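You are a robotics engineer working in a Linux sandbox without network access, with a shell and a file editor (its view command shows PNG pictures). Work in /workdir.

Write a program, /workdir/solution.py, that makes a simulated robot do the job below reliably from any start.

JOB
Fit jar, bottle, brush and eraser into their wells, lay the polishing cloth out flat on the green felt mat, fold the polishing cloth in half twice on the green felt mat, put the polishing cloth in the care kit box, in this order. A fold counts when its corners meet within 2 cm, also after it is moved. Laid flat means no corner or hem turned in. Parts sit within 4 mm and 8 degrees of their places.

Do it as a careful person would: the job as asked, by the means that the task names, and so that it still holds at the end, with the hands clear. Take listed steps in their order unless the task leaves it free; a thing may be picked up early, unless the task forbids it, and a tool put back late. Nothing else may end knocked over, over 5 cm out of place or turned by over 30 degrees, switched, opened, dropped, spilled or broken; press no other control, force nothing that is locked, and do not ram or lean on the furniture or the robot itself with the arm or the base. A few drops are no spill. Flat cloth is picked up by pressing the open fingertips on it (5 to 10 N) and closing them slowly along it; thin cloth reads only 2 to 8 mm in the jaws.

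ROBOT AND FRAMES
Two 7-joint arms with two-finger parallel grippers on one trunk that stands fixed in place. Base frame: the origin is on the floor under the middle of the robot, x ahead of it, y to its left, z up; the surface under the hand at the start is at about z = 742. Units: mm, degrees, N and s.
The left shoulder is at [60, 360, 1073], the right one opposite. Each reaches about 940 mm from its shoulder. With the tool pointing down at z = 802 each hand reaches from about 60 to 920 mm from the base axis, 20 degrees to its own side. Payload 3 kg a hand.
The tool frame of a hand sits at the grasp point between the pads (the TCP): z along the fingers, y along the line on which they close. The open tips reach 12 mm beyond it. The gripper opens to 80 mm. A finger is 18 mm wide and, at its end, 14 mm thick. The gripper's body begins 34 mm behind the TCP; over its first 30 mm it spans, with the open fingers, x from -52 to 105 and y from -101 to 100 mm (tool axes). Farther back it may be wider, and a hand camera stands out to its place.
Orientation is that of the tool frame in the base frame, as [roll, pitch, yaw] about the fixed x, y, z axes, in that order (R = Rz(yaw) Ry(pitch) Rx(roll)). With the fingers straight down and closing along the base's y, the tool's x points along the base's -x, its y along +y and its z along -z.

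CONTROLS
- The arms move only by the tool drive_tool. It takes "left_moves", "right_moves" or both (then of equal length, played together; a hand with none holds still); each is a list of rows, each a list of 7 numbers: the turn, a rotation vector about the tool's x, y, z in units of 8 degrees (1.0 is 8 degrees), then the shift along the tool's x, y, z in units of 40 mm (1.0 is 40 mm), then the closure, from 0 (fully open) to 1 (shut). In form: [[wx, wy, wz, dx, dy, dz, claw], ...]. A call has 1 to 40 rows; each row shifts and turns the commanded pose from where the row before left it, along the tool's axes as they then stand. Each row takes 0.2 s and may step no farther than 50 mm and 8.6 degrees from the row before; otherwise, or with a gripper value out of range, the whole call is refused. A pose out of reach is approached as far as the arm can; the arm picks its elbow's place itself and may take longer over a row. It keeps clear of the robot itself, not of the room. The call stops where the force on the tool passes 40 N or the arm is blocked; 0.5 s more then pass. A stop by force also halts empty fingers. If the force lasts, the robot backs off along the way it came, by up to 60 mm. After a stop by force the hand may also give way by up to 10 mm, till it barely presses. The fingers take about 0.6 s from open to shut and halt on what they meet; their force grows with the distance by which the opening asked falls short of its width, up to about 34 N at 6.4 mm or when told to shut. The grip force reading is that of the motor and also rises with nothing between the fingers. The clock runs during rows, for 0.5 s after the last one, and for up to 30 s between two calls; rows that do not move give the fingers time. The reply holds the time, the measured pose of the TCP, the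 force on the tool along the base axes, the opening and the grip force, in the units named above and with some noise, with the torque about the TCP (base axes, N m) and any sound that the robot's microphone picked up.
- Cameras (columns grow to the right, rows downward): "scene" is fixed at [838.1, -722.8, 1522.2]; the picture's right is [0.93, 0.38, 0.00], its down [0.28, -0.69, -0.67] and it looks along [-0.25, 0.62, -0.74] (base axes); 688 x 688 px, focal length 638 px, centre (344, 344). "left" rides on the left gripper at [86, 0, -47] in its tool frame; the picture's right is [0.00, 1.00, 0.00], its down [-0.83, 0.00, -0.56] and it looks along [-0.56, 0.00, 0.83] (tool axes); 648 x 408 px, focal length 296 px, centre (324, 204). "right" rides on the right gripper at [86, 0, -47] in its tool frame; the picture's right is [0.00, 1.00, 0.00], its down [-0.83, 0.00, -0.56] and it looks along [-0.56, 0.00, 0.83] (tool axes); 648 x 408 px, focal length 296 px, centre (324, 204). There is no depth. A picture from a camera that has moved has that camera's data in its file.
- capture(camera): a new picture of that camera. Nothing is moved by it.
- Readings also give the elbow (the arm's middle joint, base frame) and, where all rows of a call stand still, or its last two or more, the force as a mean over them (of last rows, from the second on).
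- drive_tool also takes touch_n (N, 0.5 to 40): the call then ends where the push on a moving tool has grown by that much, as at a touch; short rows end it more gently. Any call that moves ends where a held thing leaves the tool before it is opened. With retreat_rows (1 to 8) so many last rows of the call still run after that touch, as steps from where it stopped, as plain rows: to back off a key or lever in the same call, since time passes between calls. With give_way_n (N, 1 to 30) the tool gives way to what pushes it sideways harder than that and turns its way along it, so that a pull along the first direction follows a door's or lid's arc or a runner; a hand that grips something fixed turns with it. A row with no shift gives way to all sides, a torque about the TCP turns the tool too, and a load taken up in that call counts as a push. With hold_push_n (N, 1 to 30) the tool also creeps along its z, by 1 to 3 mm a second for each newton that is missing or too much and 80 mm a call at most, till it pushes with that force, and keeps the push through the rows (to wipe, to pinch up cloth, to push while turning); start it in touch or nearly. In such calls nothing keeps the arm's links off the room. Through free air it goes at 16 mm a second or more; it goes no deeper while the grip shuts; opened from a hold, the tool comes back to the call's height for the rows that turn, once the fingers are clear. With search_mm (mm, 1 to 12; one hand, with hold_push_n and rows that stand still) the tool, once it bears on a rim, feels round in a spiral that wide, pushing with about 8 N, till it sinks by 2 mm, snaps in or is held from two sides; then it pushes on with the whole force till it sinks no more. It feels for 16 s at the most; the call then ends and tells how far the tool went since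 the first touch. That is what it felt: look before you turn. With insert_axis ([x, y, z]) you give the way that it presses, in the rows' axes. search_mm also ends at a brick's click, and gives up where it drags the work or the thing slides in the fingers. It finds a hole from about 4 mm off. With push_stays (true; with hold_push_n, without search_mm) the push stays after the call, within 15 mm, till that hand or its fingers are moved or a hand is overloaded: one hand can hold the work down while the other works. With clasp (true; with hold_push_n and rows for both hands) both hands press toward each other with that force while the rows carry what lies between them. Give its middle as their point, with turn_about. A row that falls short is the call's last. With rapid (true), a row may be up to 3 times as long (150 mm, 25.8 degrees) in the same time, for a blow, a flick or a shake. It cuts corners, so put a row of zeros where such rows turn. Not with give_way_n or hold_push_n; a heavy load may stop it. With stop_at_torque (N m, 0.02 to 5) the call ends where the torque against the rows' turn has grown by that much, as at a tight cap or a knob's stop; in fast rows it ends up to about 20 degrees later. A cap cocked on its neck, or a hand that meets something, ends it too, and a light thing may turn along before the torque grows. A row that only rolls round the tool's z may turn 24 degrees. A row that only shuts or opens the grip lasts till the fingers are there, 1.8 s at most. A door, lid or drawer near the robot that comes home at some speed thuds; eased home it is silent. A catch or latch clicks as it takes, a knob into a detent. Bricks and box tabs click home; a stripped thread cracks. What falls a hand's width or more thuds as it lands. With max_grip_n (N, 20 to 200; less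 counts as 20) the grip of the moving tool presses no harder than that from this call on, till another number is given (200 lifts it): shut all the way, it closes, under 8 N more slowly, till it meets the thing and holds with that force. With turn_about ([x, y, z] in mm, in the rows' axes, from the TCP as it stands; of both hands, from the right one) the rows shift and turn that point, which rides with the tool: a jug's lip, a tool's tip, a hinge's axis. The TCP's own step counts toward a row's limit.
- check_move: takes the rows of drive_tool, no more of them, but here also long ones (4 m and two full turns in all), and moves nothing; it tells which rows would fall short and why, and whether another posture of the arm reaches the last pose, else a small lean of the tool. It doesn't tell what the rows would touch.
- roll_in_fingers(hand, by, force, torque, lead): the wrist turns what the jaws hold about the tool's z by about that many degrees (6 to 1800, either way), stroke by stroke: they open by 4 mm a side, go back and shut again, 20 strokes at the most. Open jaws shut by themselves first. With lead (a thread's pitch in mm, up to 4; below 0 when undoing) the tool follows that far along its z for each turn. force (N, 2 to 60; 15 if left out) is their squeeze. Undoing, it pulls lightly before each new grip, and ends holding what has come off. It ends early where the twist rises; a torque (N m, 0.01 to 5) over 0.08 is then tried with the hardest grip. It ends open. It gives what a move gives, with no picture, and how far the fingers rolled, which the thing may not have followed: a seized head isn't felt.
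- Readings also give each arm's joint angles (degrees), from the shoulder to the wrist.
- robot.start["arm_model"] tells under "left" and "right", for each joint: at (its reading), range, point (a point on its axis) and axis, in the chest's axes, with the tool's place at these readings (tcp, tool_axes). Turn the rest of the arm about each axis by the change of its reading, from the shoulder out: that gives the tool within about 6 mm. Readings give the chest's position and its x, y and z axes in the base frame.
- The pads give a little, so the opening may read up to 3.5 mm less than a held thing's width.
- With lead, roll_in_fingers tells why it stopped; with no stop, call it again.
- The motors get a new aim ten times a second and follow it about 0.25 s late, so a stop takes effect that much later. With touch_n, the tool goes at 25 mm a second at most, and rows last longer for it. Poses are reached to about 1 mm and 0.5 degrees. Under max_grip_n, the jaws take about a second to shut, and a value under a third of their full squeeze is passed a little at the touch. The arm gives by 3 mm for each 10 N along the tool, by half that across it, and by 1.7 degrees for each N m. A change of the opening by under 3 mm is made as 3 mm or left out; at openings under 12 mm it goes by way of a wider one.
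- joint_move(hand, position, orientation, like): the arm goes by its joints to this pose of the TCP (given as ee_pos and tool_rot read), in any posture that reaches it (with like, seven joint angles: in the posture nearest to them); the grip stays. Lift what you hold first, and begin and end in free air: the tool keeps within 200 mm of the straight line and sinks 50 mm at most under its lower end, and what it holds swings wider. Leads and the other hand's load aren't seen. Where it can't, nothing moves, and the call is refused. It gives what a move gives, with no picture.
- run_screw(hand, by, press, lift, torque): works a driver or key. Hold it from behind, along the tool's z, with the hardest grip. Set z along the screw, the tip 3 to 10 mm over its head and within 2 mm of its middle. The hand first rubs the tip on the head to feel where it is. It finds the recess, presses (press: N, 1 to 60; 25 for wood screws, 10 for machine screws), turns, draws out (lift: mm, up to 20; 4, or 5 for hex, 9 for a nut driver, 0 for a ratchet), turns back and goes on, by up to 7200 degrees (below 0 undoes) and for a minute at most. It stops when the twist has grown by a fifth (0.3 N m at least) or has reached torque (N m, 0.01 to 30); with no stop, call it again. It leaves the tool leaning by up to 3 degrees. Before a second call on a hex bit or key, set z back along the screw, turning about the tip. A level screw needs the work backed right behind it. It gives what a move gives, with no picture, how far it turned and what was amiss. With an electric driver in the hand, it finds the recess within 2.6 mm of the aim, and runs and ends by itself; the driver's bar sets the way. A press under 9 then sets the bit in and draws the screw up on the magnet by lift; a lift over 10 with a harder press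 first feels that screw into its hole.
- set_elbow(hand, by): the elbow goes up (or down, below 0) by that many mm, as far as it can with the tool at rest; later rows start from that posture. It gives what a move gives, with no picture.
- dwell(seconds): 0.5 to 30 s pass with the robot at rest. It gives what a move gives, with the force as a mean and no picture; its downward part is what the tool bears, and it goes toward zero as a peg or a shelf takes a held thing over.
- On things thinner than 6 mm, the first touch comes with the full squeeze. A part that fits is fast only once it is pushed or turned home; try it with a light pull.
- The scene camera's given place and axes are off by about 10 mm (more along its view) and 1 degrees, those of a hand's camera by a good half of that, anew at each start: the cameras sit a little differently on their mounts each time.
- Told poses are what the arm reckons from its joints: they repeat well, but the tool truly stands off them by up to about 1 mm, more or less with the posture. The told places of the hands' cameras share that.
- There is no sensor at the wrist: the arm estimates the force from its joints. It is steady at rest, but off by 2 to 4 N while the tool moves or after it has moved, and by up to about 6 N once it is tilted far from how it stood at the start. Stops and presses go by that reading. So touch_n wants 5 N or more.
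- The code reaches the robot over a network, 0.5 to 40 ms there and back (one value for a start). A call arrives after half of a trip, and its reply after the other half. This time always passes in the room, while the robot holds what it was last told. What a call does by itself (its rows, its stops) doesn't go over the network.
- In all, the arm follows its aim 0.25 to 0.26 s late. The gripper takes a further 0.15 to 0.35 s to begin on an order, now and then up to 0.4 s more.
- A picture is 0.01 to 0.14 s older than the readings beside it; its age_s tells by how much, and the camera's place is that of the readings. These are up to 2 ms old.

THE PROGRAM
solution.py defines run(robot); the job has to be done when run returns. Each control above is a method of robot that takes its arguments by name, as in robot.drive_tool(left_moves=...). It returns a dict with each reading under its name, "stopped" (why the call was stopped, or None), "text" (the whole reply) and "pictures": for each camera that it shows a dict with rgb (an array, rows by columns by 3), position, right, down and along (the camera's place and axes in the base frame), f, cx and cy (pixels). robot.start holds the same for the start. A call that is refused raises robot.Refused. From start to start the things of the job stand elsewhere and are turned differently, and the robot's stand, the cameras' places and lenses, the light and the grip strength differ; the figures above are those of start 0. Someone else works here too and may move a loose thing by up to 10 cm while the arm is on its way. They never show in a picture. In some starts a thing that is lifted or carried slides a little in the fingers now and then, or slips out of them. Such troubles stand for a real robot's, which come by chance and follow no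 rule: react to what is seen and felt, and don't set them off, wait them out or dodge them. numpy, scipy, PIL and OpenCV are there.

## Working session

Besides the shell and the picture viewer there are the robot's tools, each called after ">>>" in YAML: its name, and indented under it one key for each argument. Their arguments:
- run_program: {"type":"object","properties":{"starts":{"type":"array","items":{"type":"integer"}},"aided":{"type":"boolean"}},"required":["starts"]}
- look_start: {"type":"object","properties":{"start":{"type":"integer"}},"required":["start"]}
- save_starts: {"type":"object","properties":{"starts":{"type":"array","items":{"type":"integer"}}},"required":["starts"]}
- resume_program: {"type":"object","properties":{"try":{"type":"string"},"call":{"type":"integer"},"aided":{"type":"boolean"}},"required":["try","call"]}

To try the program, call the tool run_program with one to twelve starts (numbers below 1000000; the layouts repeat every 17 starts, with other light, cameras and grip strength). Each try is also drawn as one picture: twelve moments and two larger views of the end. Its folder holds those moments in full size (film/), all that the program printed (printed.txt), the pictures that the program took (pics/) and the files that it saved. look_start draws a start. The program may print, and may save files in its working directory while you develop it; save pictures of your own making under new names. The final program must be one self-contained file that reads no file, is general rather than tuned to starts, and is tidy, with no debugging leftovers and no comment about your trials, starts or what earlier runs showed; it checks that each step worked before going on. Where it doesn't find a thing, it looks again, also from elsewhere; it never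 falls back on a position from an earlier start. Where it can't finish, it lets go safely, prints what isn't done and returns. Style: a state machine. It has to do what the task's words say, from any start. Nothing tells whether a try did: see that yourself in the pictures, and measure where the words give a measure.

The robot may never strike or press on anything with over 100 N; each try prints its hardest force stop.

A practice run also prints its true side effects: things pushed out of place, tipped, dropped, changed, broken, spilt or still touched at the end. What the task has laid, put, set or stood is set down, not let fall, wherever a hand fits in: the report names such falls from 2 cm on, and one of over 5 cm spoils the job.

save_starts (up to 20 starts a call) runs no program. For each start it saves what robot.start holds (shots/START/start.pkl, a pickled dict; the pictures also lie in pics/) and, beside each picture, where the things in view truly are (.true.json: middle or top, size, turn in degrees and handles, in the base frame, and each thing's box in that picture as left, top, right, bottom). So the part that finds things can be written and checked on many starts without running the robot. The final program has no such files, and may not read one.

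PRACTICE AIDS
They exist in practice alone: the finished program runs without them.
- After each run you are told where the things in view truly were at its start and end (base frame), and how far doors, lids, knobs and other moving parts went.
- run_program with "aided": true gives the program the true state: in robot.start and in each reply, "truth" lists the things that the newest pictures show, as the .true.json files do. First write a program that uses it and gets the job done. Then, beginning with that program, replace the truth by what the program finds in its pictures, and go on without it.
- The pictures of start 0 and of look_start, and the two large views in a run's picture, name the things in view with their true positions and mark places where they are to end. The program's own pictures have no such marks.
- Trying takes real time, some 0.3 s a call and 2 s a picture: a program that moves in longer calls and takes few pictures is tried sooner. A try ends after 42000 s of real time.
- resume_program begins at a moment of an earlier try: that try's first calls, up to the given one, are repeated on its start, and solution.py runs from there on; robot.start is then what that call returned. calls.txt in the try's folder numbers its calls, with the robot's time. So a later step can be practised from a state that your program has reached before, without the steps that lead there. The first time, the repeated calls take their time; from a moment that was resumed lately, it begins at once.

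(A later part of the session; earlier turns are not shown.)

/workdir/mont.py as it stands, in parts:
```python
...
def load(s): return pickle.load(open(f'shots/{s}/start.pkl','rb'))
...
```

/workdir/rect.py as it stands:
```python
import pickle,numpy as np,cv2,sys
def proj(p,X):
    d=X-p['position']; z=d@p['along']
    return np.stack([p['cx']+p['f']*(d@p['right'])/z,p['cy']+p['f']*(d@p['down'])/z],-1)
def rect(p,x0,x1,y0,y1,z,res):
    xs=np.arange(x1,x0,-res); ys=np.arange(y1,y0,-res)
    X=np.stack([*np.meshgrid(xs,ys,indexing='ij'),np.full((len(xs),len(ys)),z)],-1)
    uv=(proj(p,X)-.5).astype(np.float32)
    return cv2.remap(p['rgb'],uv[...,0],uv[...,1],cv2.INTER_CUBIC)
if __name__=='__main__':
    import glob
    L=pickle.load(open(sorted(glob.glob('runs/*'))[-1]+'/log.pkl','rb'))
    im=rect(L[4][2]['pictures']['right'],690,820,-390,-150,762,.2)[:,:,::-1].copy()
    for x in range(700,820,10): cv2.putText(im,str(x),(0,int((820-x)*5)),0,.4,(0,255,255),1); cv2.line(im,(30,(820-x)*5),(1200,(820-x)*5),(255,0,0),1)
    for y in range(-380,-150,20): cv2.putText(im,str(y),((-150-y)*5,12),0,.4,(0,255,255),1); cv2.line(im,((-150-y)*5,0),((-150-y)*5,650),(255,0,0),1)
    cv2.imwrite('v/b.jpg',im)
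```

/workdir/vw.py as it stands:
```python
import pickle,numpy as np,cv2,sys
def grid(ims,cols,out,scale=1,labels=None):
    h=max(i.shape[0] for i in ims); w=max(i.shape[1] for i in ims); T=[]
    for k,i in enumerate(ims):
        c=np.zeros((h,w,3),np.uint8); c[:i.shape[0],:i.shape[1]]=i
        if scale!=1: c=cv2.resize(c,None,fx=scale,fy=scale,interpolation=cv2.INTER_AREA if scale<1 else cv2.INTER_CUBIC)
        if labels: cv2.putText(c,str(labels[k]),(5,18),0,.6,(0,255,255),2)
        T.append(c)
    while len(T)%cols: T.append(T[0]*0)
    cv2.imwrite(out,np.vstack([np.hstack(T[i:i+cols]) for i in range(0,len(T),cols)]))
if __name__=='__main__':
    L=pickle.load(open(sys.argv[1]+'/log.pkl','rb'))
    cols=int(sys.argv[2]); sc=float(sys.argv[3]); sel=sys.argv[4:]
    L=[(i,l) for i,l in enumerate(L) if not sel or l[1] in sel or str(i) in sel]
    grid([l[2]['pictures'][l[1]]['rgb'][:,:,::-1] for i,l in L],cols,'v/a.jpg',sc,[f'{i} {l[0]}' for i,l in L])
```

```bash
cd /workdir; cat > m_head.py <<'E'
import math

import cv2
import numpy as np
from scipy import ndimage
from scipy.optimize import least_squares
from scipy.spatial.transform import Rotation

E
cat > m_motion.py <<'E'
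# ---------------------------------------------------------------------------
# Poses and motion
#
# A pose is [x, y, z, yaw, pitch, roll]. All zero angles: fingers down, closing
# along the base's y, camera on the robot's side. Pitch swings the fingertips
# away from the camera, roll swings them to the left.
# ---------------------------------------------------------------------------

HANDS = ("left", "right")
FINGERS_DOWN = np.diag([-1.0, 1.0, -1.0])
FULL_OPENING = 80.0
TIP_LENGTH = 12.0
UP = np.array([0.0, 0.0, 1.0])


def vec(*values):
    return np.array(values, float)


def unit(v):
    return v / (np.linalg.norm(v, axis=-1, keepdims=True) + 1e-9)


def heading(degrees):
    return vec(math.cos(math.radians(degrees)), math.sin(math.radians(degrees)))


def bearing(v):
    return math.degrees(math.atan2(v[1], v[0]))


def wrap(degrees, period=360.0):
    return (degrees + period / 2) % period - period / 2


def turned(yaw, pitch=0.0, roll=0.0):
    return Rotation.from_euler("ZYX", [yaw, -pitch, roll], degrees=True).as_matrix()


def tool_axes(pose):
    return turned(*pose[3:]) @ FINGERS_DOWN


def pose_from(position, axes, near_yaw):
    yaw, pitch, roll = Rotation.from_matrix(axes @ FINGERS_DOWN).as_euler("ZYX", degrees=True)
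    return vec(*position, near_yaw + wrap(yaw - near_yaw), -pitch, roll)


def raised(pose, by):
    return pose + vec(0, 0, by, 0, 0, 0)


def at_height(pose, z):
    return raised(pose, z - pose[2])


class Arms:
    """Drives both arms through base-frame poses and keeps their last readings."""

    def __init__(self, robot):
        self.robot = robot
        self.reading = robot.start
        self.aim = {hand: np.zeros(6) for hand in HANDS}
        self.aim = {hand: self.pose(hand) for hand in HANDS}
        self.gap = {hand: self.opening(hand) for hand in HANDS}

    def pose(self, hand):
        axes = Rotation.from_euler("xyz", self.reading[hand + "_tool_rot"], degrees=True).as_matrix()
        return pose_from(self.reading[hand + "_ee_pos"], axes, self.aim[hand][3])

    def opening(self, hand):
        return self.reading[hand + "_opening"]

    def force(self, hand):
        return np.array(self.reading[hand + "_force"], float)

    def rows(self, start, poses, gaps):
        rows = []
        for pose, gap in zip(poses, gaps):
            axes = tool_axes(start)
            turn = Rotation.from_matrix(axes.T @ tool_axes(pose)).as_rotvec(degrees=True) / 8
            shift = axes.T @ (pose[:3] - start[:3]) / 40
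            rows.append([*turn.tolist(), *shift.tolist(), float(np.clip(1 - gap / FULL_OPENING, 0, 1))])
            start = pose
        return rows

    def play(self, paths, gaps=None, **options):
        """Runs one pose a row for each hand in paths. Returns why it stopped, or None."""
        count = len(next(iter(paths.values())))
        gaps = {hand: np.broadcast_to((gaps or {}).get(hand, self.gap[hand]), count) for hand in paths}
        for first in range(0, count, 40):
            part = slice(first, first + 40)
            moves = {hand + "_moves": self.rows(self.aim[hand], paths[hand][part], gaps[hand][part])
                     for hand in paths}
            self.reading = self.robot.drive_tool(**moves, **options)
            stopped = self.reading["stopped"]
            for hand in paths:
                self.aim[hand] = np.array(paths[hand][part][-1], float)
                self.gap[hand] = float(gaps[hand][part][-1])
                if stopped or "hold_push_n" in options:
                    self.aim[hand] = self.pose(hand)
                    self.aim[hand][2] -= 0.3 * max(0.0, self.force(hand)[2])
            if stopped:
                return stopped
        return None

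    def move(self, routes, step=45.0, turn=8.0, rest=1, gaps=None, **options):
        """Moves hands along straight legs, in step with each other; routes holds each hand's waypoints."""
        routes = {hand: np.vstack([self.aim[hand], route]) for hand, route in routes.items()}
        paths = {hand: [] for hand in routes}
        for leg in range(len(next(iter(routes.values()))) - 1):
            changes = [route[leg + 1] - route[leg] for route in routes.values()]
            count = max(max(np.linalg.norm(c[:3]) / step, np.linalg.norm(c[3:]) / turn) for c in changes)
            count = math.ceil(count - 1e-6)
            for hand, route in routes.items():
                paths[hand] += list(np.linspace(route[leg], route[leg + 1], count + 1)[1:])
        for hand, path in paths.items():
            path += [routes[hand][-1]] * (rest if path else max(rest, 1))
        return self.play(paths, gaps, **options)

    def go(self, hand, *waypoints, gap=None, **options):
        return self.move({hand: waypoints}, gaps=None if gap is None else {hand: gap}, **options)

    def set_gap(self, gaps, rows=1, **options):
        """Opens or shuts fingers evenly over so many rows, with the tools at rest."""
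        ramps = {hand: np.linspace(min(self.opening(hand), FULL_OPENING), gap, rows + 1)[1:]
                 for hand, gap in gaps.items()}
        return self.play({hand: [self.aim[hand]] * rows for hand in gaps}, ramps, **options)

    def home_in(self, hand, pose, point=(0, 0, 0), tolerance=0.25, tries=5):
        """Corrects the aim until a point (tool frame) of the measured pose is over its place at pose."""
        wanted = pose[:3] + tool_axes(pose) @ point
        for _ in range(tries):
            now = self.pose(hand)
            miss = vec(*(wanted - now[:3] - tool_axes(now) @ point), *(pose[3:] - now[3:]))
            if np.linalg.norm(miss[:2]) < tolerance and abs(miss[3]) < 0.4:
                break
            self.go(hand, self.aim[hand] + miss * vec(1, 1, 0.5, 0.8, 0.3, 0.3), rest=1)
        return np.linalg.norm(miss[:2])


SHOULDERS = {"left": vec(60, 360, 1073), "right": vec(60, -360, 1073)}
WRIST_REACH = 706.0
YAW_RANGE = {"left": (-195.0, 105.0), "right": (-105.0, 195.0)}


def reach_margin(hand, pose):
    """How far (mm) the wrist is from full stretch; negative too where the last joint runs out."""
    along = tool_axes(pose)[:, 2]
    outward = pose[:3] - 207 * along - SHOULDERS[hand]
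    wrist = outward - 88 * unit(outward - along * (outward @ along))
    low, high = YAW_RANGE[hand]
    twist = pose[3] - bearing(outward)
    return min(WRIST_REACH - np.linalg.norm(wrist), 2 * (twist - low), 2 * (high - twist))


E
cat > dev.py <<'E'
import pickle,time
exec(open('/workdir/m_head.py').read()); exec(open('/workdir/m_motion.py').read())
class Spy:
    def __init__(s,robot,quiet=False):
        s.r=robot; s.start=robot.start; s.Refused=robot.Refused; s.log=[]; s.n=0; s.truth=robot.start.get('truth'); s.last=robot.start; s.quiet=quiet; s.tag=''
        s.f=open('trace.txt','w')
        for c in robot.start.get('pictures',{}): s.log.append(('start',c,dict(robot.start)))
    def __getattr__(s,name):
        def f(**k):
            t=time.time(); r=getattr(s.r,name)(**k); s.n+=1
            if 'truth' in r: s.truth=r['truth']
            if 'clock' in r:
                s.last=r
                hs=[h for h in HANDS if h+'_moves' in k or k.get('hand')==h]
                line='#%d t=%.1f real %.0f n=%d %s %s'%(s.n,r['clock'],time.time()-t,len(k.get('left_moves') or k.get('right_moves') or []),{a:b for a,b in k.items() if 'moves' not in a} or '',r['stopped'] or '')
                for h in hs: line+=' | %s %s %s F%s o%.1f g%.0f'%(h[0],r[h+'_ee_pos'],r[h+'_tool_rot'],r[h+'_force'],r[h+'_opening'],r[h+'_grip_force'])
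                extra=[l for l in r['text'].split('\n') if not l.startswith(('left','right','clock','chest','stopped')) or ' hand' in l[:12]]
                print(line,*extra,file=s.f,flush=True)
            if name=='capture':
                s.log.append((s.tag,k['camera'],{**s.last,**r})); print('#%d pic %d %s %s'%(s.n,len(s.log)-1,k['camera'],s.tag),file=s.f,flush=True)
            return r
        return f
    def snap(s,cam,tag=''):
        s.tag=tag; return s.capture(camera=cam)
    def thing(s,name):
        return next((t for t in s.truth if name in t['name'] and 'centre' in t),None)
    def cloth(s,tag='',cam='scene'):
        s.snap(cam,tag); t=s.thing('cloth')
        print(tag,'#%d'%s.n,t and (np.array(t['own_corners']).astype(int).tolist(),t['top_z'],t['lies_open'],{k:v for k,v in t.items() if k not in('name','centre','corners','top_z','own_corners','lies_open','box')}))
        return t and np.array(t['own_corners'])
    def save(s): pickle.dump(s.log,open('log.pkl','wb'))
E
cat > solution.py <<'E'
exec(open('/workdir/dev.py').read())
WELL={'jar':(102,66),'bottle':(102,8),'brush':(118,-58),'eraser':(80,-58)}
def run(robot):
    r=Spy(robot); a=Arms(r)
    try:
        T={n:r.thing(n) for n in WELL}; box=np.array(r.thing('box')['centre'][:2])
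        h='right'
        a.go('left',vec(400,400,1000,0,0,0))
        for n,grip,width,pitch,off,pyaw in[('jar',37,50,0,0,0),('bottle',62,34,0,0,0),('brush',36,28,0,14,90),('eraser',36,50,-25,0,180)]:
            t=T[n]; c=np.array(t['centre'][:2])
            if n in('jar','bottle'): ys=[bearing(c-SHOULDERS[h][:2])]
            else: ys=[t['yaw']+(90 if n=='eraser' else 0)+k*180 for k in range(-2,3)]
            P=max([vec(*(c-off*heading(y)),742+grip,y,pitch,0) for y in ys],key=lambda p:min(reach_margin(h,p),40)-abs(p[3]-pyaw)*.05)
            W=vec(*(box+WELL[n]-off*heading(pyaw)),746+grip,pyaw,pitch,0)
            print(n,P,reach_margin(h,P),W,reach_margin(h,W))
            a.go(h,at_height(P,880),gap=min(80,width+24)); r.snap(h,n+' hover')
            a.go(h,raised(P,30),step=30,rest=1); r.snap(h,n+' near'); a.go(h,P,step=15); a.home_in(h,P)
            a.set_gap({h:0},max_grip_n=30); r.snap(h,n+' grip')
            a.go(h,at_height(P,880),at_height(W,880),raised(W,45),step=30); r.snap(h,n+' above')
            a.go(h,raised(W,22),step=15); print('miss',a.home_in(h,raised(W,22),tool_axes(W).T@vec(0,0,-grip))); r.snap(h,n+' rim')
            s=a.go(h,a.aim[h]+vec(0,0,-25,0,0,0),step=3,rest=0,touch_n=6)
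            print(n,'left',a.pose(h)[2]-W[2],a.force(h))
            if a.pose(h)[2]-W[2]>3:
                ax=(tool_axes(W).T@vec(0,0,-1)).tolist()
                a.play({h:[a.aim[h]]*3},hold_push_n=8,search_mm=4,insert_axis=ax)
                print(n,'searched',a.pose(h)-W,a.force(h))
            r.snap(h,n+' in')
            a.set_gap({h:a.opening(h)+6}); a.go(h,at_height(a.aim[h],880),step=30); r.snap(h,n+' done'); print(r.thing(n))
        a.go(h,vec(400,-400,1000,0,0,0),gap=80); r.cloth('end')
    finally: r.save()
E
```

```text
(no output)
```

>>> run_program:
  starts: [10]
  aided: true

```text
start 10: the program ran to its end; ended at 176 s after 104 calls; force stops 0; side effects: none; picture: runs/006_start10/film.png
truly, at the start (base frame, mm): shoe cream jar middle [737.0, -102.0, 763.0], turned 55.0 degrees; sole wash bottle middle [649.0, -152.0, 788.0], turned -33.0 degrees; polish brush middle [583.0, -143.0, 760.0], turned -86.0 degrees; suede eraser middle [587.0, -61.0, 758.0], turned -165.0 degrees; polishing cloth middle [727.0, 243.0, 753.0], its own corners [[623.0, 332.0, 744.0], [550.0, 220.0, 743.0], [834.0, 187.0, 743.0], [899.0, 280.0, 749.0]], 39% lying open; green felt mat top [710.0, -15.0, 742.0], turned 90.0 degrees; care kit box top [616.0, -320.0, 746.0], turned -90.0 degrees; care kit box middle [655.0, -320.0, 755.0], turned -90.0 degrees
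truly, at the end (base frame, mm): shoe cream jar middle [758.0, -256.0, 771.0], turned 28.0 degrees; sole wash bottle middle [757.0, -312.0, 796.0], turned -44.0 degrees; polish brush middle [775.0, -378.0, 768.0], turned -90.0 degrees; suede eraser middle [734.0, -379.0, 766.0], turned -90.0 degrees; polishing cloth middle [727.0, 243.0, 753.0], its own corners [[623.0, 332.0, 744.0], [550.0, 220.0, 743.0], [834.0, 187.0, 743.0], [899.0, 280.0, 749.0]], 39% lying open; green felt mat top [710.0, -15.0, 742.0], turned 90.0 degrees; care kit box top [616.0, -321.0, 746.0], turned -90.0 degrees; number one cube middle [580.0, 540.0, 754.0], turned -96.0 degrees; harbour style block middle [642.0, 545.0, 754.0], turned -87.0 degrees; dune style block middle [580.0, 630.0, 754.0], turned -90.0 degrees; care kit box middle [655.0, -321.0, 755.0], turned -90.0 degrees; number zero cube middle [642.0, 630.0, 754.0], turned -82.0 degrees
jar [ 737.        -102.         779.          20.8614964    0.
    0.       ] 63.58667463189181 [ 757. -254.  783.    0.    0.    0.] 83.42831451200186
miss 0.4834927103121493
jar left 7.5 [ 0.2 -0.9  0.5]
jar searched [8.00000000e-01 6.00000000e-01 4.80000000e+00 1.33226763e-15
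 3.00000000e-01 1.00000000e-01] [-2.4  0.   7.2]
{'name': 'shoe cream jar', 'centre': [757.0, -254.0, 771.0], 'size': [50.0, 50.0, 43.0], 'yaw': 29.0, 'tilt': 0, 'foot_top_z': [750.0, 793.0]}
bottle [ 649.         -152.          804.           19.45021079    0.
    0.        ] 165.78247949953834 [ 757. -312.  808.    0.    0.    0.] 92.60090341961177
miss 0.6084517673089522
bottle left 3.7999999999999545 [ 1.8 -0.7  0.2]
bottle searched [-0.1  0.   3.3  0.9  0.3 -0.4] [ 3.3 -3.1  6.1]
{'name': 'sole wash bottle', 'centre': [756.0, -313.0, 796.0], 'size': [34.0, 34.0, 92.0], 'yaw': -50.0, 'tilt': 0, 'foot_top_z': [750.0, 842.0]}
brush [ 583.97659063 -156.9658967   778.           94.            0.
    0.        ] 223.9613845115117 [ 773. -392.  782.   90.    0.    0.] 74.66912059689002
miss 0.27389855345807607
brush left 4.2000000000000455 [ 2.1  0.3 -0.1]
brush searched [-0.3 -0.2  0.8 -0.1 -0.3 -0.1] [-0.7  2.2  8.9]
{'name': 'polish brush', 'centre': [773.0, -379.0, 768.0], 'size': [72.0, 28.0, 36.0], 'yaw': -90.0, 'tilt': 0, 'foot_top_z': [750.0, 786.0]}
eraser [587. -61. 778. 105. -25.   0.] 151.35995706969015 [ 735. -378.  782.  180.  -25.    0.] 26.49031520821586
miss 0.7211102550928019
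eraser left 7.2999999999999545 [ 1.1 -0.4  0.4]
eraser searched [-0.4  0.2  6.5  0.3 -0.3 -0.1] [-0.4  1.1  7.9]
{'name': 'suede eraser', 'centre': [734.0, -379.0, 766.0], 'size': [50.0, 18.0, 32.0], 'yaw': -90.0, 'tilt': 0, 'foot_top_z': [750.0, 782.0]}
end #104 ([[623, 332, 744], [550, 220, 743], [834, 187, 743], [899, 280, 749]], 774.0, 0.39, {})
```

```bash
cd /workdir; R=$(ls -d runs/* | tail -1); grep -E "touch|search|stopped|thud|click" $R/trace.txt | cut -c1-420; tail -2 $R/trace.txt; python3 vw.py $R 7 .44 $(seq 3 30)
```

```text
#21 t=23.0 real 6 n=9 {'touch_n': 6} stopped in row 8 (right hand): the force on the tool changed by as much as was asked; the commanded pose now lies on the row's line, as far along as the tool got | r [758.0, -253.6, 790.5] [-179.8, -0.1, 179.7] F[0.2, -0.9, 0.5] o49.2 g25
#22 t=40.1 real 82 n=3 {'hold_push_n': 8, 'search_mm': 4, 'insert_axis': [0.0, 0.0, 1.0]}  | r [757.8, -253.4, 787.8] [179.9, 0.3, 180.0] F[-2.4, 0.0, 7.2] o49.2 g25 the right tool went since the first touch: [0.1, -0.1, -2.9]
#48 t=65.2 real 9 n=9 {'touch_n': 6} stopped in row 9 (right hand): the force on the tool changed by as much as was asked; the commanded pose now lies on the row's line, as far along as the tool got | r [757.2, -312.4, 811.8] [-179.7, -0.2, 179.6] F[1.8, -0.7, 0.2] o32.2 g27
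#49 t=82.3 real 88 n=3 {'hold_push_n': 8, 'search_mm': 4, 'insert_axis': [0.0, 0.0, 1.0]}  | r [756.9, -312.0, 811.3] [-179.6, 0.3, -179.1] F[3.3, -3.1, 6.1] o32.2 g27 the right tool went since the first touch: [-0.3, 0.4, -0.6]
#73 t=107.8 real 6 n=9 {'touch_n': 6} stopped in row 8 (right hand): the force on the tool changed by as much as was asked; the commanded pose now lies on the row's line, as far along as the tool got | r [772.7, -392.2, 786.2] [180.0, -0.4, -90.3] F[2.1, 0.3, -0.1] o27.2 g28
#74 t=124.9 real 91 n=3 {'hold_push_n': 8, 'search_mm': 4, 'insert_axis': [0.0, 0.0, 1.0]}  | r [772.7, -392.2, 782.8] [-179.9, -0.3, -90.1] F[-0.7, 2.2, 8.9] o27.2 g25 the right tool went since the first touch: [0.0, 0.2, -3.6]
#97 t=150.1 real 6 n=9 {'touch_n': 6} stopped in row 7 (right hand): the force on the tool changed by as much as was asked; the commanded pose now lies on the row's line, as far along as the tool got | r [734.9, -377.6, 789.3] [180.0, -25.0, -0.1] F[1.1, -0.4, 0.4] o45.2 g26
#98 t=167.2 real 81 n=3 {'hold_push_n': 8, 'search_mm': 4, 'insert_axis': [-0.42261826174069944, 0.0, 0.90630778703665]}  | r [734.6, -377.8, 788.5] [-179.9, -25.3, 0.3] F[-0.4, 1.1, 7.9] o45.2 g26 the right tool went since the first touch: [-0.1, -0.3, -0.8]
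#103 t=176.0 real 9 n=24   | r [399.8, -398.2, 999.1] [-180.0, -0.3, 179.6] F[1.5, -2.2, -0.7] o80.0 g0
#104 pic 31 scene end
```

View /workdir/v/a.jpg

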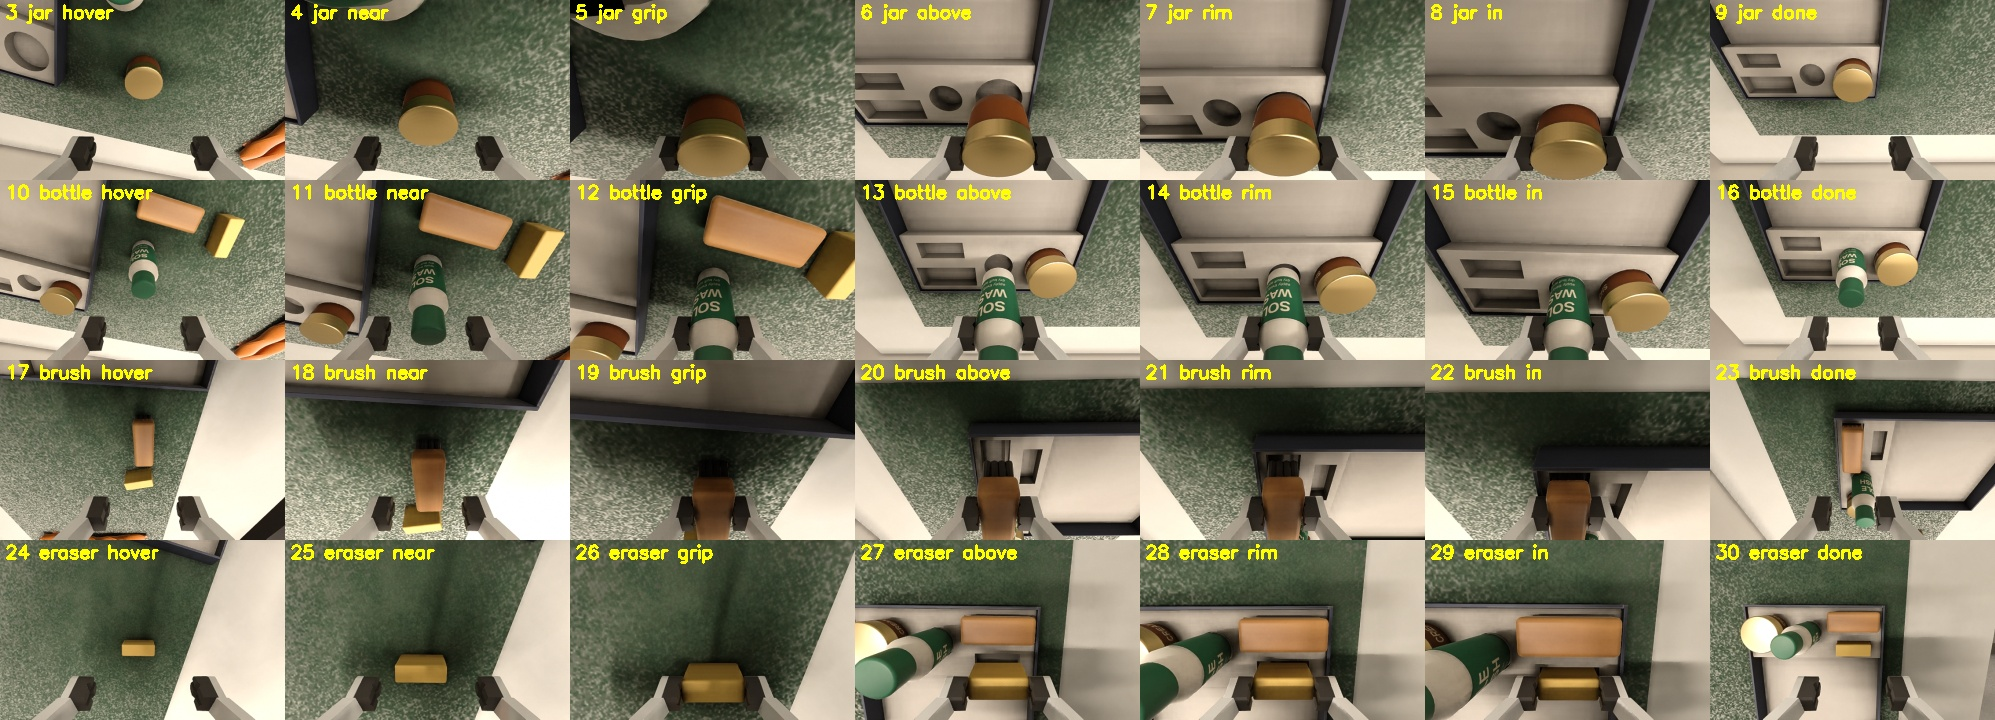

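```bash
cd /workdir; cat >> dev.py <<'E'
def pinch(a,poses,gap=40,force=7,rows=8,grip=200,low=775):
    a.move({h:[at_height(p,max(830,min(a.aim[h][2],880))),at_height(p,low)] for h,p in poses.items()},gaps={h:gap for h in poses},step=35)
    for h in poses: a.go(h,at_height(a.aim[h],752),step=5,rest=0,touch_n=5)
    a.play({h:[a.aim[h]]*2 for h in poses},hold_push_n=force)
    a.set_gap({h:0 for h in poses},rows=rows,hold_push_n=force,max_grip_n=grip)
    a.play({h:[a.aim[h]]*2 for h in poses})
    print('pinch',{h:(a.opening(h),a.pose(h)[2].round(1)) for h in poses})
def over(a,r,tag,xy=(700,50)):
    a.move({'left':[vec(xy[0]-20,xy[1],1050,0,-22,0)]},gaps={'left':80}); return r.cloth(tag,'left')
E
cat > vw.py <<'E'
import pickle,numpy as np,cv2,sys,glob
from rect import rect
def grid(ims,cols,out,scale=1,labels=None):
    h=max(i.shape[0] for i in ims); w=max(i.shape[1] for i in ims); T=[]
    for k,i in enumerate(ims):
        c=np.zeros((h,w,3),np.uint8); c[:i.shape[0],:i.shape[1]]=i
        if scale!=1: c=cv2.resize(c,None,fx=scale,fy=scale,interpolation=cv2.INTER_AREA if scale<1 else cv2.INTER_CUBIC)
        if labels: cv2.putText(c,str(labels[k]),(5,14),0,.45,(0,255,255),1)
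        T.append(c)
    while len(T)%cols: T.append(T[0]*0)
    cv2.imwrite(out,np.vstack([np.hstack(T[i:i+cols]) for i in range(0,len(T),cols)]))
def crop(p):
    from rect import proj
    if p['rgb'].shape[0]<600: return p['rgb']
    u=proj(p,np.array([[690,60,790.]]))[0]; x=int(np.clip(u[0]-270,0,688-540)); y=int(np.clip(u[1]-170,0,688-340))
    return cv2.resize(p['rgb'][y:y+340,x:x+540],(648,408),interpolation=cv2.INTER_CUBIC)
if __name__=='__main__':
    d=sys.argv[1]
    if d=='-': d=sorted(glob.glob('runs/*'))[-1]
    L=pickle.load(open(d+'/log.pkl','rb'))
    cols=int(sys.argv[2]); sc=float(sys.argv[3]); sel=sys.argv[4:]
    L=[(i,l) for i,l in enumerate(L) if (not sel and l[0]!='start') or l[1] in sel or str(i) in sel]
    grid([crop(l[2]['pictures'][l[1]])[:,:,::-1] for i,l in L],cols,'v/a.jpg',sc,[f'{i} {l[0]}' for i,l in L])
E
cat > solution.py <<'E'
exec(open('/workdir/dev.py').read())
def run(robot):
    r=Spy(robot); a=Arms(r)
    try:
        C=r.cloth('0')[:,:2]
        h='left'
        e=unit(C[3]-C[0]); n=vec(-e[1],e[0]); yaw=bearing(e)
        m=C[1]*.5+C[2]*.5
        P=vec(*(m+n*12),0,yaw,0,0)
        pinch(a,{h:P},gap=60,low=790); r.cloth('pinched'); r.snap(h,'pinched')
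        p=at_height(a.aim[h],762)
        a.go(h,p,p+vec(0,-100,0,0,0,0),step=15); r.cloth('drag100'); r.snap(h)
        a.go(h,p+vec(-20,-200,0,-yaw/2,0,0),step=15); r.cloth('drag200'); r.snap(h)
        a.go(h,p+vec(-40,-330,0,-yaw,0,0),step=15); r.cloth('drag330'); r.snap(h)
        a.set_gap({h:50},rows=3); a.go(h,raised(a.aim[h],80),step=20)
        over(a,r,'released',(680,0)); r.cloth('released')
    finally: r.save()
E
```

```text
(no output)
```

>>> resume_program:
  try: "006_start10"
  call: 103
  aided: true

```text
start 10: the program ran to its end; ended at 200 s after 22 calls; force stops 0; side effects: none; picture: runs/007_start10/film.png
truly, at the start (base frame, mm): shoe cream jar middle [737.0, -102.0, 763.0], turned 55.0 degrees; sole wash bottle middle [649.0, -152.0, 788.0], turned -33.0 degrees; polish brush middle [583.0, -143.0, 760.0], turned -86.0 degrees; suede eraser middle [587.0, -61.0, 758.0], turned -165.0 degrees; polishing cloth middle [727.0, 243.0, 753.0], its own corners [[623.0, 332.0, 744.0], [550.0, 220.0, 743.0], [834.0, 187.0, 743.0], [899.0, 280.0, 749.0]], 39% lying open; green felt mat top [710.0, -15.0, 742.0], turned 90.0 degrees; care kit box top [616.0, -320.0, 746.0], turned -90.0 degrees; care kit box middle [655.0, -320.0, 755.0], turned -90.0 degrees
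truly, at the end (base frame, mm): shoe cream jar middle [758.0, -256.0, 771.0], turned 28.0 degrees; sole wash bottle middle [757.0, -312.0, 796.0], turned -44.0 degrees; polish brush middle [775.0, -378.0, 768.0], turned -90.0 degrees; suede eraser middle [734.0, -379.0, 766.0], turned -90.0 degrees; polishing cloth middle [673.0, -69.0, 753.0], its own corners [[569.0, -13.0, 743.0], [534.0, -107.0, 743.0], [773.0, -32.0, 743.0], [795.0, 35.0, 755.0]], 34% lying open; green felt mat top [710.0, -15.0, 742.0], turned 90.0 degrees; care kit box top [616.0, -321.0, 746.0], turned -90.0 degrees; care kit box middle [655.0, -321.0, 755.0], turned -90.0 degrees
0 #1 ([[623, 332, 744], [550, 220, 743], [834, 187, 743], [899, 280, 749]], 774.0, 0.39, {})
pinch {'left': (3.6, np.float64(757.8))}
pinched #7 ([[630, 320, 747], [575, 212, 743], [824, 179, 743], [885, 276, 754]], 780.0, 0.33, {})
drag100 #10 ([[635, 223, 744], [576, 141, 743], [825, 169, 743], [854, 235, 755]], 780.0, 0.31, {})
drag200 #13 ([[607, 119, 743], [556, 34, 743], [800, 81, 743], [824, 148, 755]], 781.0, 0.3, {})
drag330 #16 ([[578, -17, 743], [536, -104, 743], [771, -34, 743], [789, 34, 755]], 781.0, 0.31, {})
released #21 ([[569, -13, 743], [534, -107, 743], [773, -32, 743], [795, 35, 755]], 778.0, 0.34, {})
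released #22 ([[569, -13, 743], [534, -107, 743], [773, -32, 743], [795, 35, 755]], 778.0, 0.34, {})
```

```bash
cd /workdir; R=$(ls -d runs/* | tail -1); grep -v pic $R/trace.txt | cut -c1-220;  python3 vw.py - 4 .7
```

```text
#2 t=179.5 real 12 n=15   | l [694.7, 215.8, 790.4] [180.0, 0.2, 169.5] F[-0.9, -0.5, -0.2] o60.0 g0
#3 t=181.9 real 20 n=8 {'touch_n': 5} stopped in row 8 (left hand): the force on the tool changed by as much as was asked; the commanded pose now lies on the row's line, as far along as the tool got | l [694.9, 215.8, 75
#4 t=182.8 real 8 n=2 {'hold_push_n': 7}  | l [694.8, 215.5, 757.0] [179.6, 0.3, 169.6] F[-0.1, 0.1, 5.0] o60.0 g0
#5 t=187.3 real 58 n=8 {'hold_push_n': 7, 'max_grip_n': 200}  | l [695.6, 215.4, 757.8] [179.7, 0.2, 169.2] F[1.1, -1.2, 6.7] o3.6 g43
#6 t=188.2 real 13 n=2   | l [695.6, 215.4, 757.8] [179.7, 0.2, 169.2] F[1.2, -1.4, 6.7] o3.6 g43
#9 t=190.6 real 33 n=9   | l [694.3, 115.2, 760.3] [-179.9, 0.1, 169.3] F[1.4, 0.8, -3.0] o3.6 g43
#12 t=192.8 real 26 n=8   | l [675.1, 15.7, 761.0] [179.8, 0.0, 174.5] F[1.2, 0.5, -0.9] o3.6 g43
#15 t=195.4 real 33 n=10   | l [655.2, -115.0, 761.9] [179.8, -0.1, 179.9] F[-0.2, -0.5, 0.4] o3.6 g43
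#18 t=196.8 real 15 n=3   | l [655.2, -115.0, 762.2] [179.8, -0.1, 179.8] F[-0.2, -0.5, 0.3] o49.6 g0
#19 t=198.3 real 7 n=5   | l [656.1, -114.0, 841.5] [179.9, 0.1, 179.8] F[0.9, -1.8, -1.4] o49.6 g0
#20 t=200.2 real 5 n=7   | l [660.2, 1.7, 1049.1] [-179.9, -22.0, 179.9] F[1.7, 0.0, 1.5] o79.6 g0
```

View /workdir/v/a.jpg

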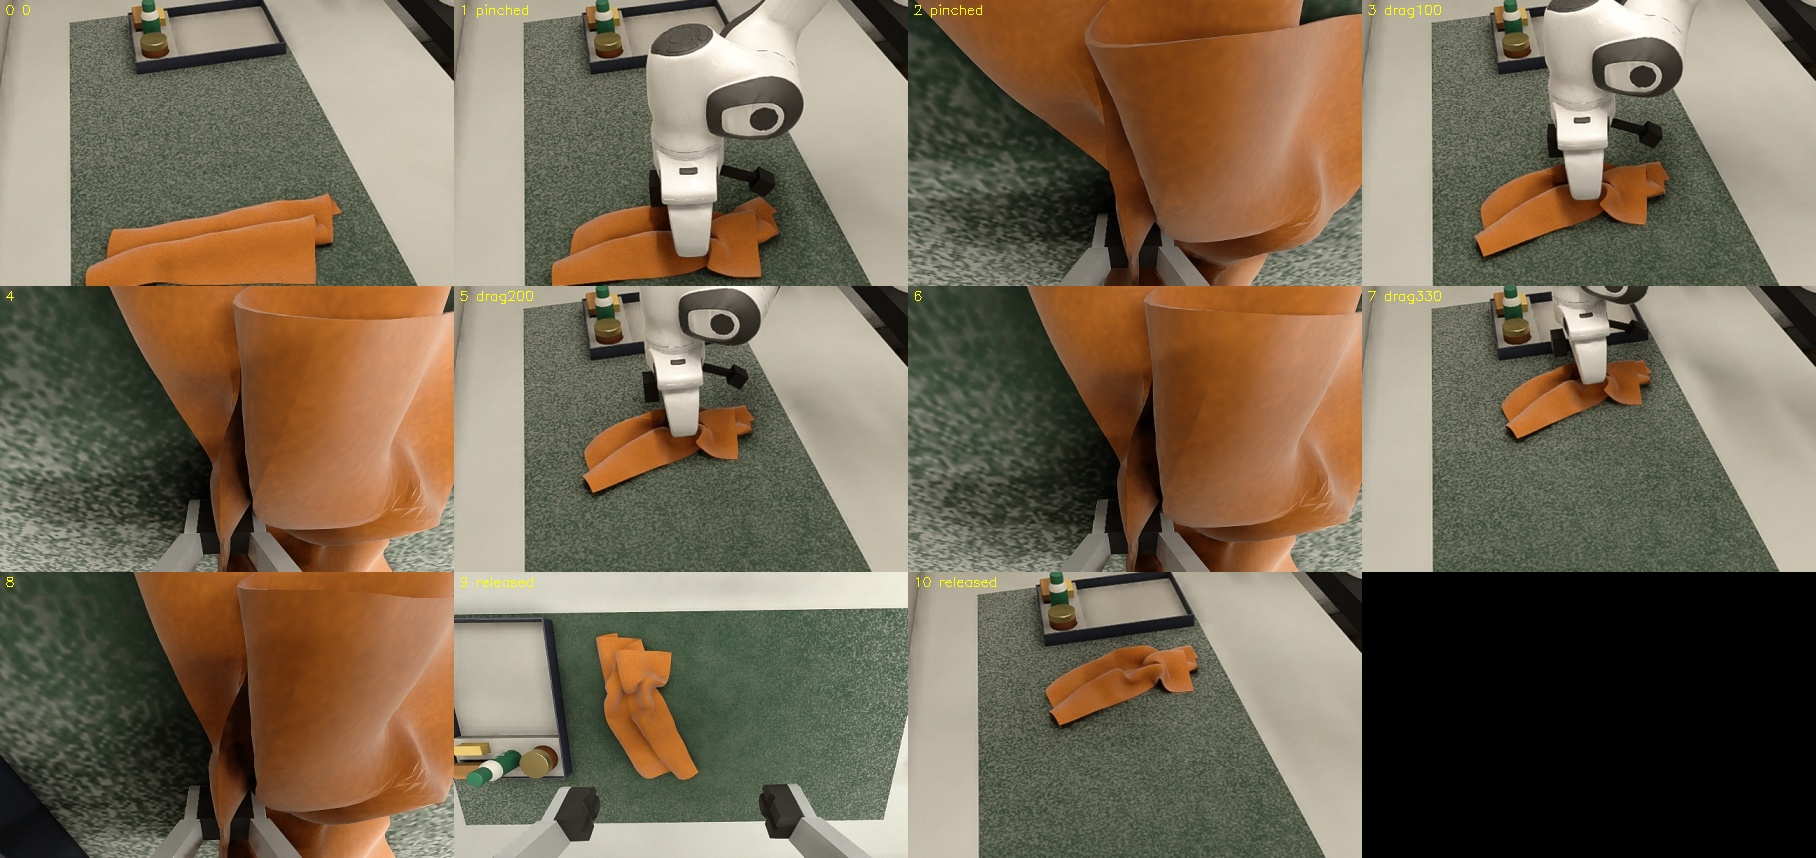

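```bash
cd /workdir; python3 - <<'E'
s=open('dev.py').read()
i=s.index('def pinch'); j=s.index('def over')
s=s[:i]+'''def pinch(a,poses,gap=28,force=7,grip=200,low=760,high=820,still=3,rows=3):
    if high: a.move({h:[at_height(p,high),at_height(p,790)] for h,p in poses.items()},gaps={h:gap for h in poses},step=45,rest=0)
    a.move({h:[at_height(p,low+abs(p[4])*.1)] for h,p in poses.items()},step=15,rest=0)
    g=[gap]*still+list(np.linspace(gap,0,rows+1)[1:])
    a.play({h:[a.aim[h]]*len(g) for h in poses},{h:g for h in poses},hold_push_n=force,max_grip_n=grip)
    print('pinch',{h:(a.opening(h),a.pose(h)[2].round(1).item()) for h in poses})
'''+s[j:]
open('dev.py','w').write(s)
E
cat > solution.py <<'E'
exec(open('/workdir/dev.py').read())
def run(robot):
    r=Spy(robot); a=Arms(r)
    try:
        C=r.cloth('0')[:,:2]
        h='left'
        e=unit(C[3]-C[0]); n=vec(-e[1],e[0]); yaw=bearing(e)
        P=vec(*(C[0]+e*14-n*22),0,yaw,0,0)
        a.go('right',vec(470,40,900,60,0,0)); r.snap('right','before')
        pinch(a,{h:P}); r.snap(h,'pinched')
        p=at_height(a.aim[h],790)
        q=vec(*(C[1]+n*170+e*14),755+100,yaw,0,0)
        a.go(h,p,q,step=25); r.cloth('up1'); r.snap('right')
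        q=vec(*(C[1]+n*205+e*4),755+140,yaw,0,0)
        a.go(h,q,step=25); r.cloth('up2'); r.snap('right')
        q=vec(*(C[1]+n*215-e*10),755+165,yaw,0,0)
        a.go(h,q,step=25); r.cloth('up3'); r.snap('right'); r.snap(h)
    finally: r.save()
E
```

```text
(no output)
```

>>> resume_program:
  try: "006_start10"
  call: 103
  aided: true

```text
start 10: the program ran to its end; ended at 194 s after 17 calls; force stops 0; side effects: none; picture: runs/008_start10/film.png
truly, at the start (base frame, mm): shoe cream jar middle [737.0, -102.0, 763.0], turned 55.0 degrees; sole wash bottle middle [649.0, -152.0, 788.0], turned -33.0 degrees; polish brush middle [583.0, -143.0, 760.0], turned -86.0 degrees; suede eraser middle [587.0, -61.0, 758.0], turned -165.0 degrees; polishing cloth middle [727.0, 243.0, 753.0], its own corners [[623.0, 332.0, 744.0], [550.0, 220.0, 743.0], [834.0, 187.0, 743.0], [899.0, 280.0, 749.0]], 39% lying open; green felt mat top [710.0, -15.0, 742.0], turned 90.0 degrees; care kit box top [616.0, -320.0, 746.0], turned -90.0 degrees; care kit box middle [655.0, -320.0, 755.0], turned -90.0 degrees
truly, at the end (base frame, mm): shoe cream jar middle [758.0, -256.0, 771.0], turned 28.0 degrees; sole wash bottle middle [757.0, -312.0, 796.0], turned -44.0 degrees; polish brush middle [775.0, -378.0, 768.0], turned -90.0 degrees; suede eraser middle [734.0, -379.0, 766.0], turned -90.0 degrees; polishing cloth middle [727.0, 243.0, 753.0], its own corners [[623.0, 336.0, 743.0], [550.0, 220.0, 743.0], [834.0, 187.0, 743.0], [899.0, 280.0, 749.0]], 39% lying open; green felt mat top [710.0, -15.0, 742.0], turned 90.0 degrees; care kit box top [616.0, -321.0, 746.0], turned -90.0 degrees; number one cube middle [580.0,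 540.0, 754.0], turned -96.0 degrees; harbour style block middle [642.0, 545.0, 754.0], turned -87.0 degrees; dune style block middle [580.0, 630.0, 754.0], turned -90.0 degrees; number zero cube middle [642.0, 630.0, 754.0], turned -82.0 degrees; sale header middle [780.0, 560.0, 781.0], turned -90.0 degrees; meadow style block middle [704.0, 630.0, 754.0], turned -88.0 degrees; header rack middle [780.0, 560.0, 750.0], turned -90.0 degrees
0 #1 ([[623, 332, 744], [550, 220, 743], [834, 187, 743], [899, 280, 749]], 774.0, 0.39, {})
pinch {'left': (0.0, 756.2)}
up1 #9 ([[623, 336, 743], [550, 220, 743], [834, 187, 743], [899, 280, 749]], 773.0, 0.39, {})
up2 #12 ([[623, 336, 743], [550, 220, 743], [834, 187, 743], [899, 280, 749]], 773.0, 0.39, {})
up3 #15 ([[623, 336, 743], [550, 220, 743], [834, 187, 743], [899, 280, 749]], 773.0, 0.39, {})
```

```bash
cd /workdir; R=$(ls -d runs/* | tail -1); grep -v pic $R/trace.txt | cut -c1-180; sed -i 's/\[\[690,60,790.\]\]/[[690,130,790.]]/' vw.py; python3 vw.py - 4 .7 $(seq 1 9)
```

```text
#2 t=179.1 real 6 n=12   | r [468.7, 40.7, 899.8] [179.9, 0.0, -119.7] F[1.4, -1.5, 0.8] o80.0 g0
#4 t=181.4 real 5 n=8   | l [632.3, 307.4, 790.4] [179.9, -0.2, 169.4] F[-0.2, 0.9, 1.0] o27.8 g0
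#5 t=182.3 real 5 n=2   | l [632.7, 308.1, 760.9] [179.9, -0.1, 169.4] F[1.9, -0.3, 0.3] o27.8 g0
#6 t=189.4 real 49 n=6 {'hold_push_n': 7, 'max_grip_n': 200}  | l [633.3, 307.7, 756.2] [-180.0, 0.3, 169.4] F[0.8, -1.1, 6.7] o0.0 g2
#8 t=191.6 real 8 n=8   | l [594.5, 384.8, 853.4] [180.0, -0.1, 169.3] F[-0.3, -1.5, -0.3] o0.0 g0
#11 t=193.0 real 2 n=4   | l [592.2, 420.4, 893.9] [180.0, -0.1, 169.3] F[1.5, -0.9, -0.6] o0.0 g0
#14 t=194.2 real 2 n=3   | l [580.0, 433.2, 918.9] [180.0, -0.1, 169.3] F[-0.8, -1.9, -1.2] o0.0 g0
```

View /workdir/v/a.jpg

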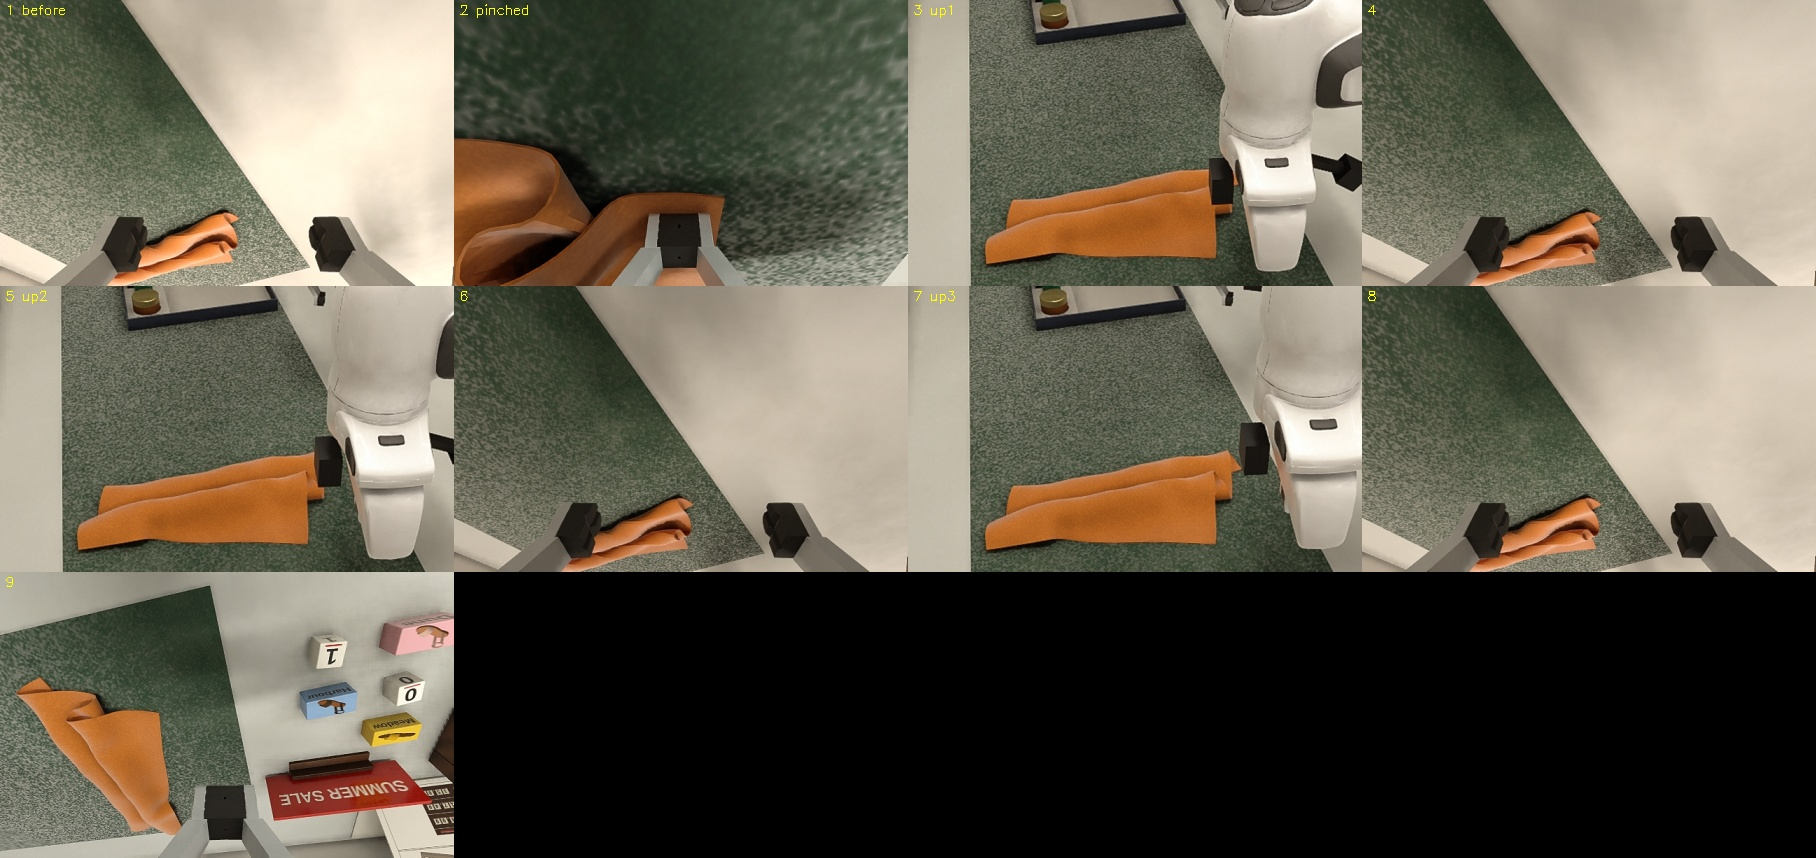

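```bash
cd /workdir; cat > solution.py <<'E'
exec(open('/workdir/dev.py').read())
def run(robot):
    r=Spy(robot); a=Arms(r)
    try:
        C=r.cloth('0')[:,:2]
        h='left'
        e=unit(C[3]-C[0]); n=vec(-e[1],e[0]); yaw=bearing(e)
        a.go('right',vec(520,110,860,70,10,0)); r.snap('right','before')
        for gap,force in[(40,7),(52,7),(66,7),(80,9)]:
            C0=r.cloth('t')[0,:2]
            P=vec(*(C0+e*(gap/2+10)-n*16),0,yaw-90,0,0)
            pinch(a,{h:P},gap=gap,force=force,rows=1,still=4); r.snap(h,'pinched %d'%gap); r.snap('right')
            a.go(h,at_height(a.aim[h],790),step=20);r.snap(h,'lifted %d'%gap)
            if a.opening(h)>.5: break
        q=vec(*(C[1]+n*170+e*34),755+100,yaw-60,0,0)
        a.go(h,q,step=25); r.cloth('up1'); r.snap('right')
        q=vec(*(C[1]+n*205+e*20),755+150,yaw-45,0,0)
        a.go(h,q,step=25); r.cloth('up2'); r.snap('right');r.snap(h)
    finally: r.save()
E
```

```text
(no output)
```

>>> resume_program:
  try: "006_start10"
  call: 103
  aided: true

```text
start 10: the program ran to its end; ended at 194 s after 18 calls; force stops 0; side effects: care cloth is still touched; picture: runs/009_start10/film.png
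truly, at the start (base frame, mm): shoe cream jar middle [737.0, -102.0, 763.0], turned 55.0 degrees; sole wash bottle middle [649.0, -152.0, 788.0], turned -33.0 degrees; polish brush middle [583.0, -143.0, 760.0], turned -86.0 degrees; suede eraser middle [587.0, -61.0, 758.0], turned -165.0 degrees; polishing cloth middle [727.0, 243.0, 753.0], its own corners [[623.0, 332.0, 744.0], [550.0, 220.0, 743.0], [834.0, 187.0, 743.0], [899.0, 280.0, 749.0]], 39% lying open; green felt mat top [710.0, -15.0, 742.0], turned 90.0 degrees; care kit box top [616.0, -320.0, 746.0], turned -90.0 degrees; care kit box middle [655.0, -320.0, 755.0], turned -90.0 degrees
truly, at the end (base frame, mm): shoe cream jar middle [758.0, -256.0, 771.0], turned 28.0 degrees; sole wash bottle middle [757.0, -312.0, 796.0], turned -44.0 degrees; polish brush middle [775.0, -378.0, 768.0], turned -90.0 degrees; suede eraser middle [734.0, -379.0, 766.0], turned -90.0 degrees; polishing cloth middle [694.0, 339.0, 782.0], its own corners [[591.0, 425.0, 873.0], [545.0, 300.0, 743.0], [830.0, 191.0, 743.0], [763.0, 463.0, 741.0]], 55% lying open; green felt mat top [710.0, -15.0, 742.0], turned 90.0 degrees; care kit box top [616.0, -321.0, 746.0], turned -90.0 degrees; number one cube middle [580.0, 540.0, 754.0], turned -96.0 degrees; harbour style block middle [642.0, 545.0, 754.0], turned -87.0 degrees; sale header middle [780.0, 560.0, 781.0], turned -90.0 degrees; dune style block middle [580.0, 630.0, 754.0], turned -90.0 degrees; number zero cube middle [642.0, 630.0, 754.0], turned -82.0 degrees; header rack middle [780.0, 560.0, 750.0], turned -90.0 degrees
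0 #1 ([[623, 332, 744], [550, 220, 743], [834, 187, 743], [899, 280, 749]], 774.0, 0.39, {})
t #4 ([[623, 332, 744], [550, 220, 743], [834, 187, 743], [899, 280, 749]], 774.0, 0.39, {})
pinch {'left': (3.0, 756.3)}
up1 #13 ([[602, 392, 823], [550, 220, 743], [836, 191, 743], [827, 414, 744]], 857.0, 0.6, {})
up2 #16 ([[592, 425, 873], [545, 300, 743], [830, 191, 743], [763, 463, 741]], 906.0, 0.55, {})
```

```bash
cd /workdir; R=$(ls -d runs/* | tail -1); grep hold $R/trace.txt | cut -c1-180; python3 vw.py - 4 .7 left right
```

```text
#7 t=190.0 real 46 n=5 {'hold_push_n': 7, 'max_grip_n': 200}  | l [650.8, 310.4, 756.3] [179.8, -0.1, 79.4] F[-0.4, -0.4, 7.1] o3.0 g6
```

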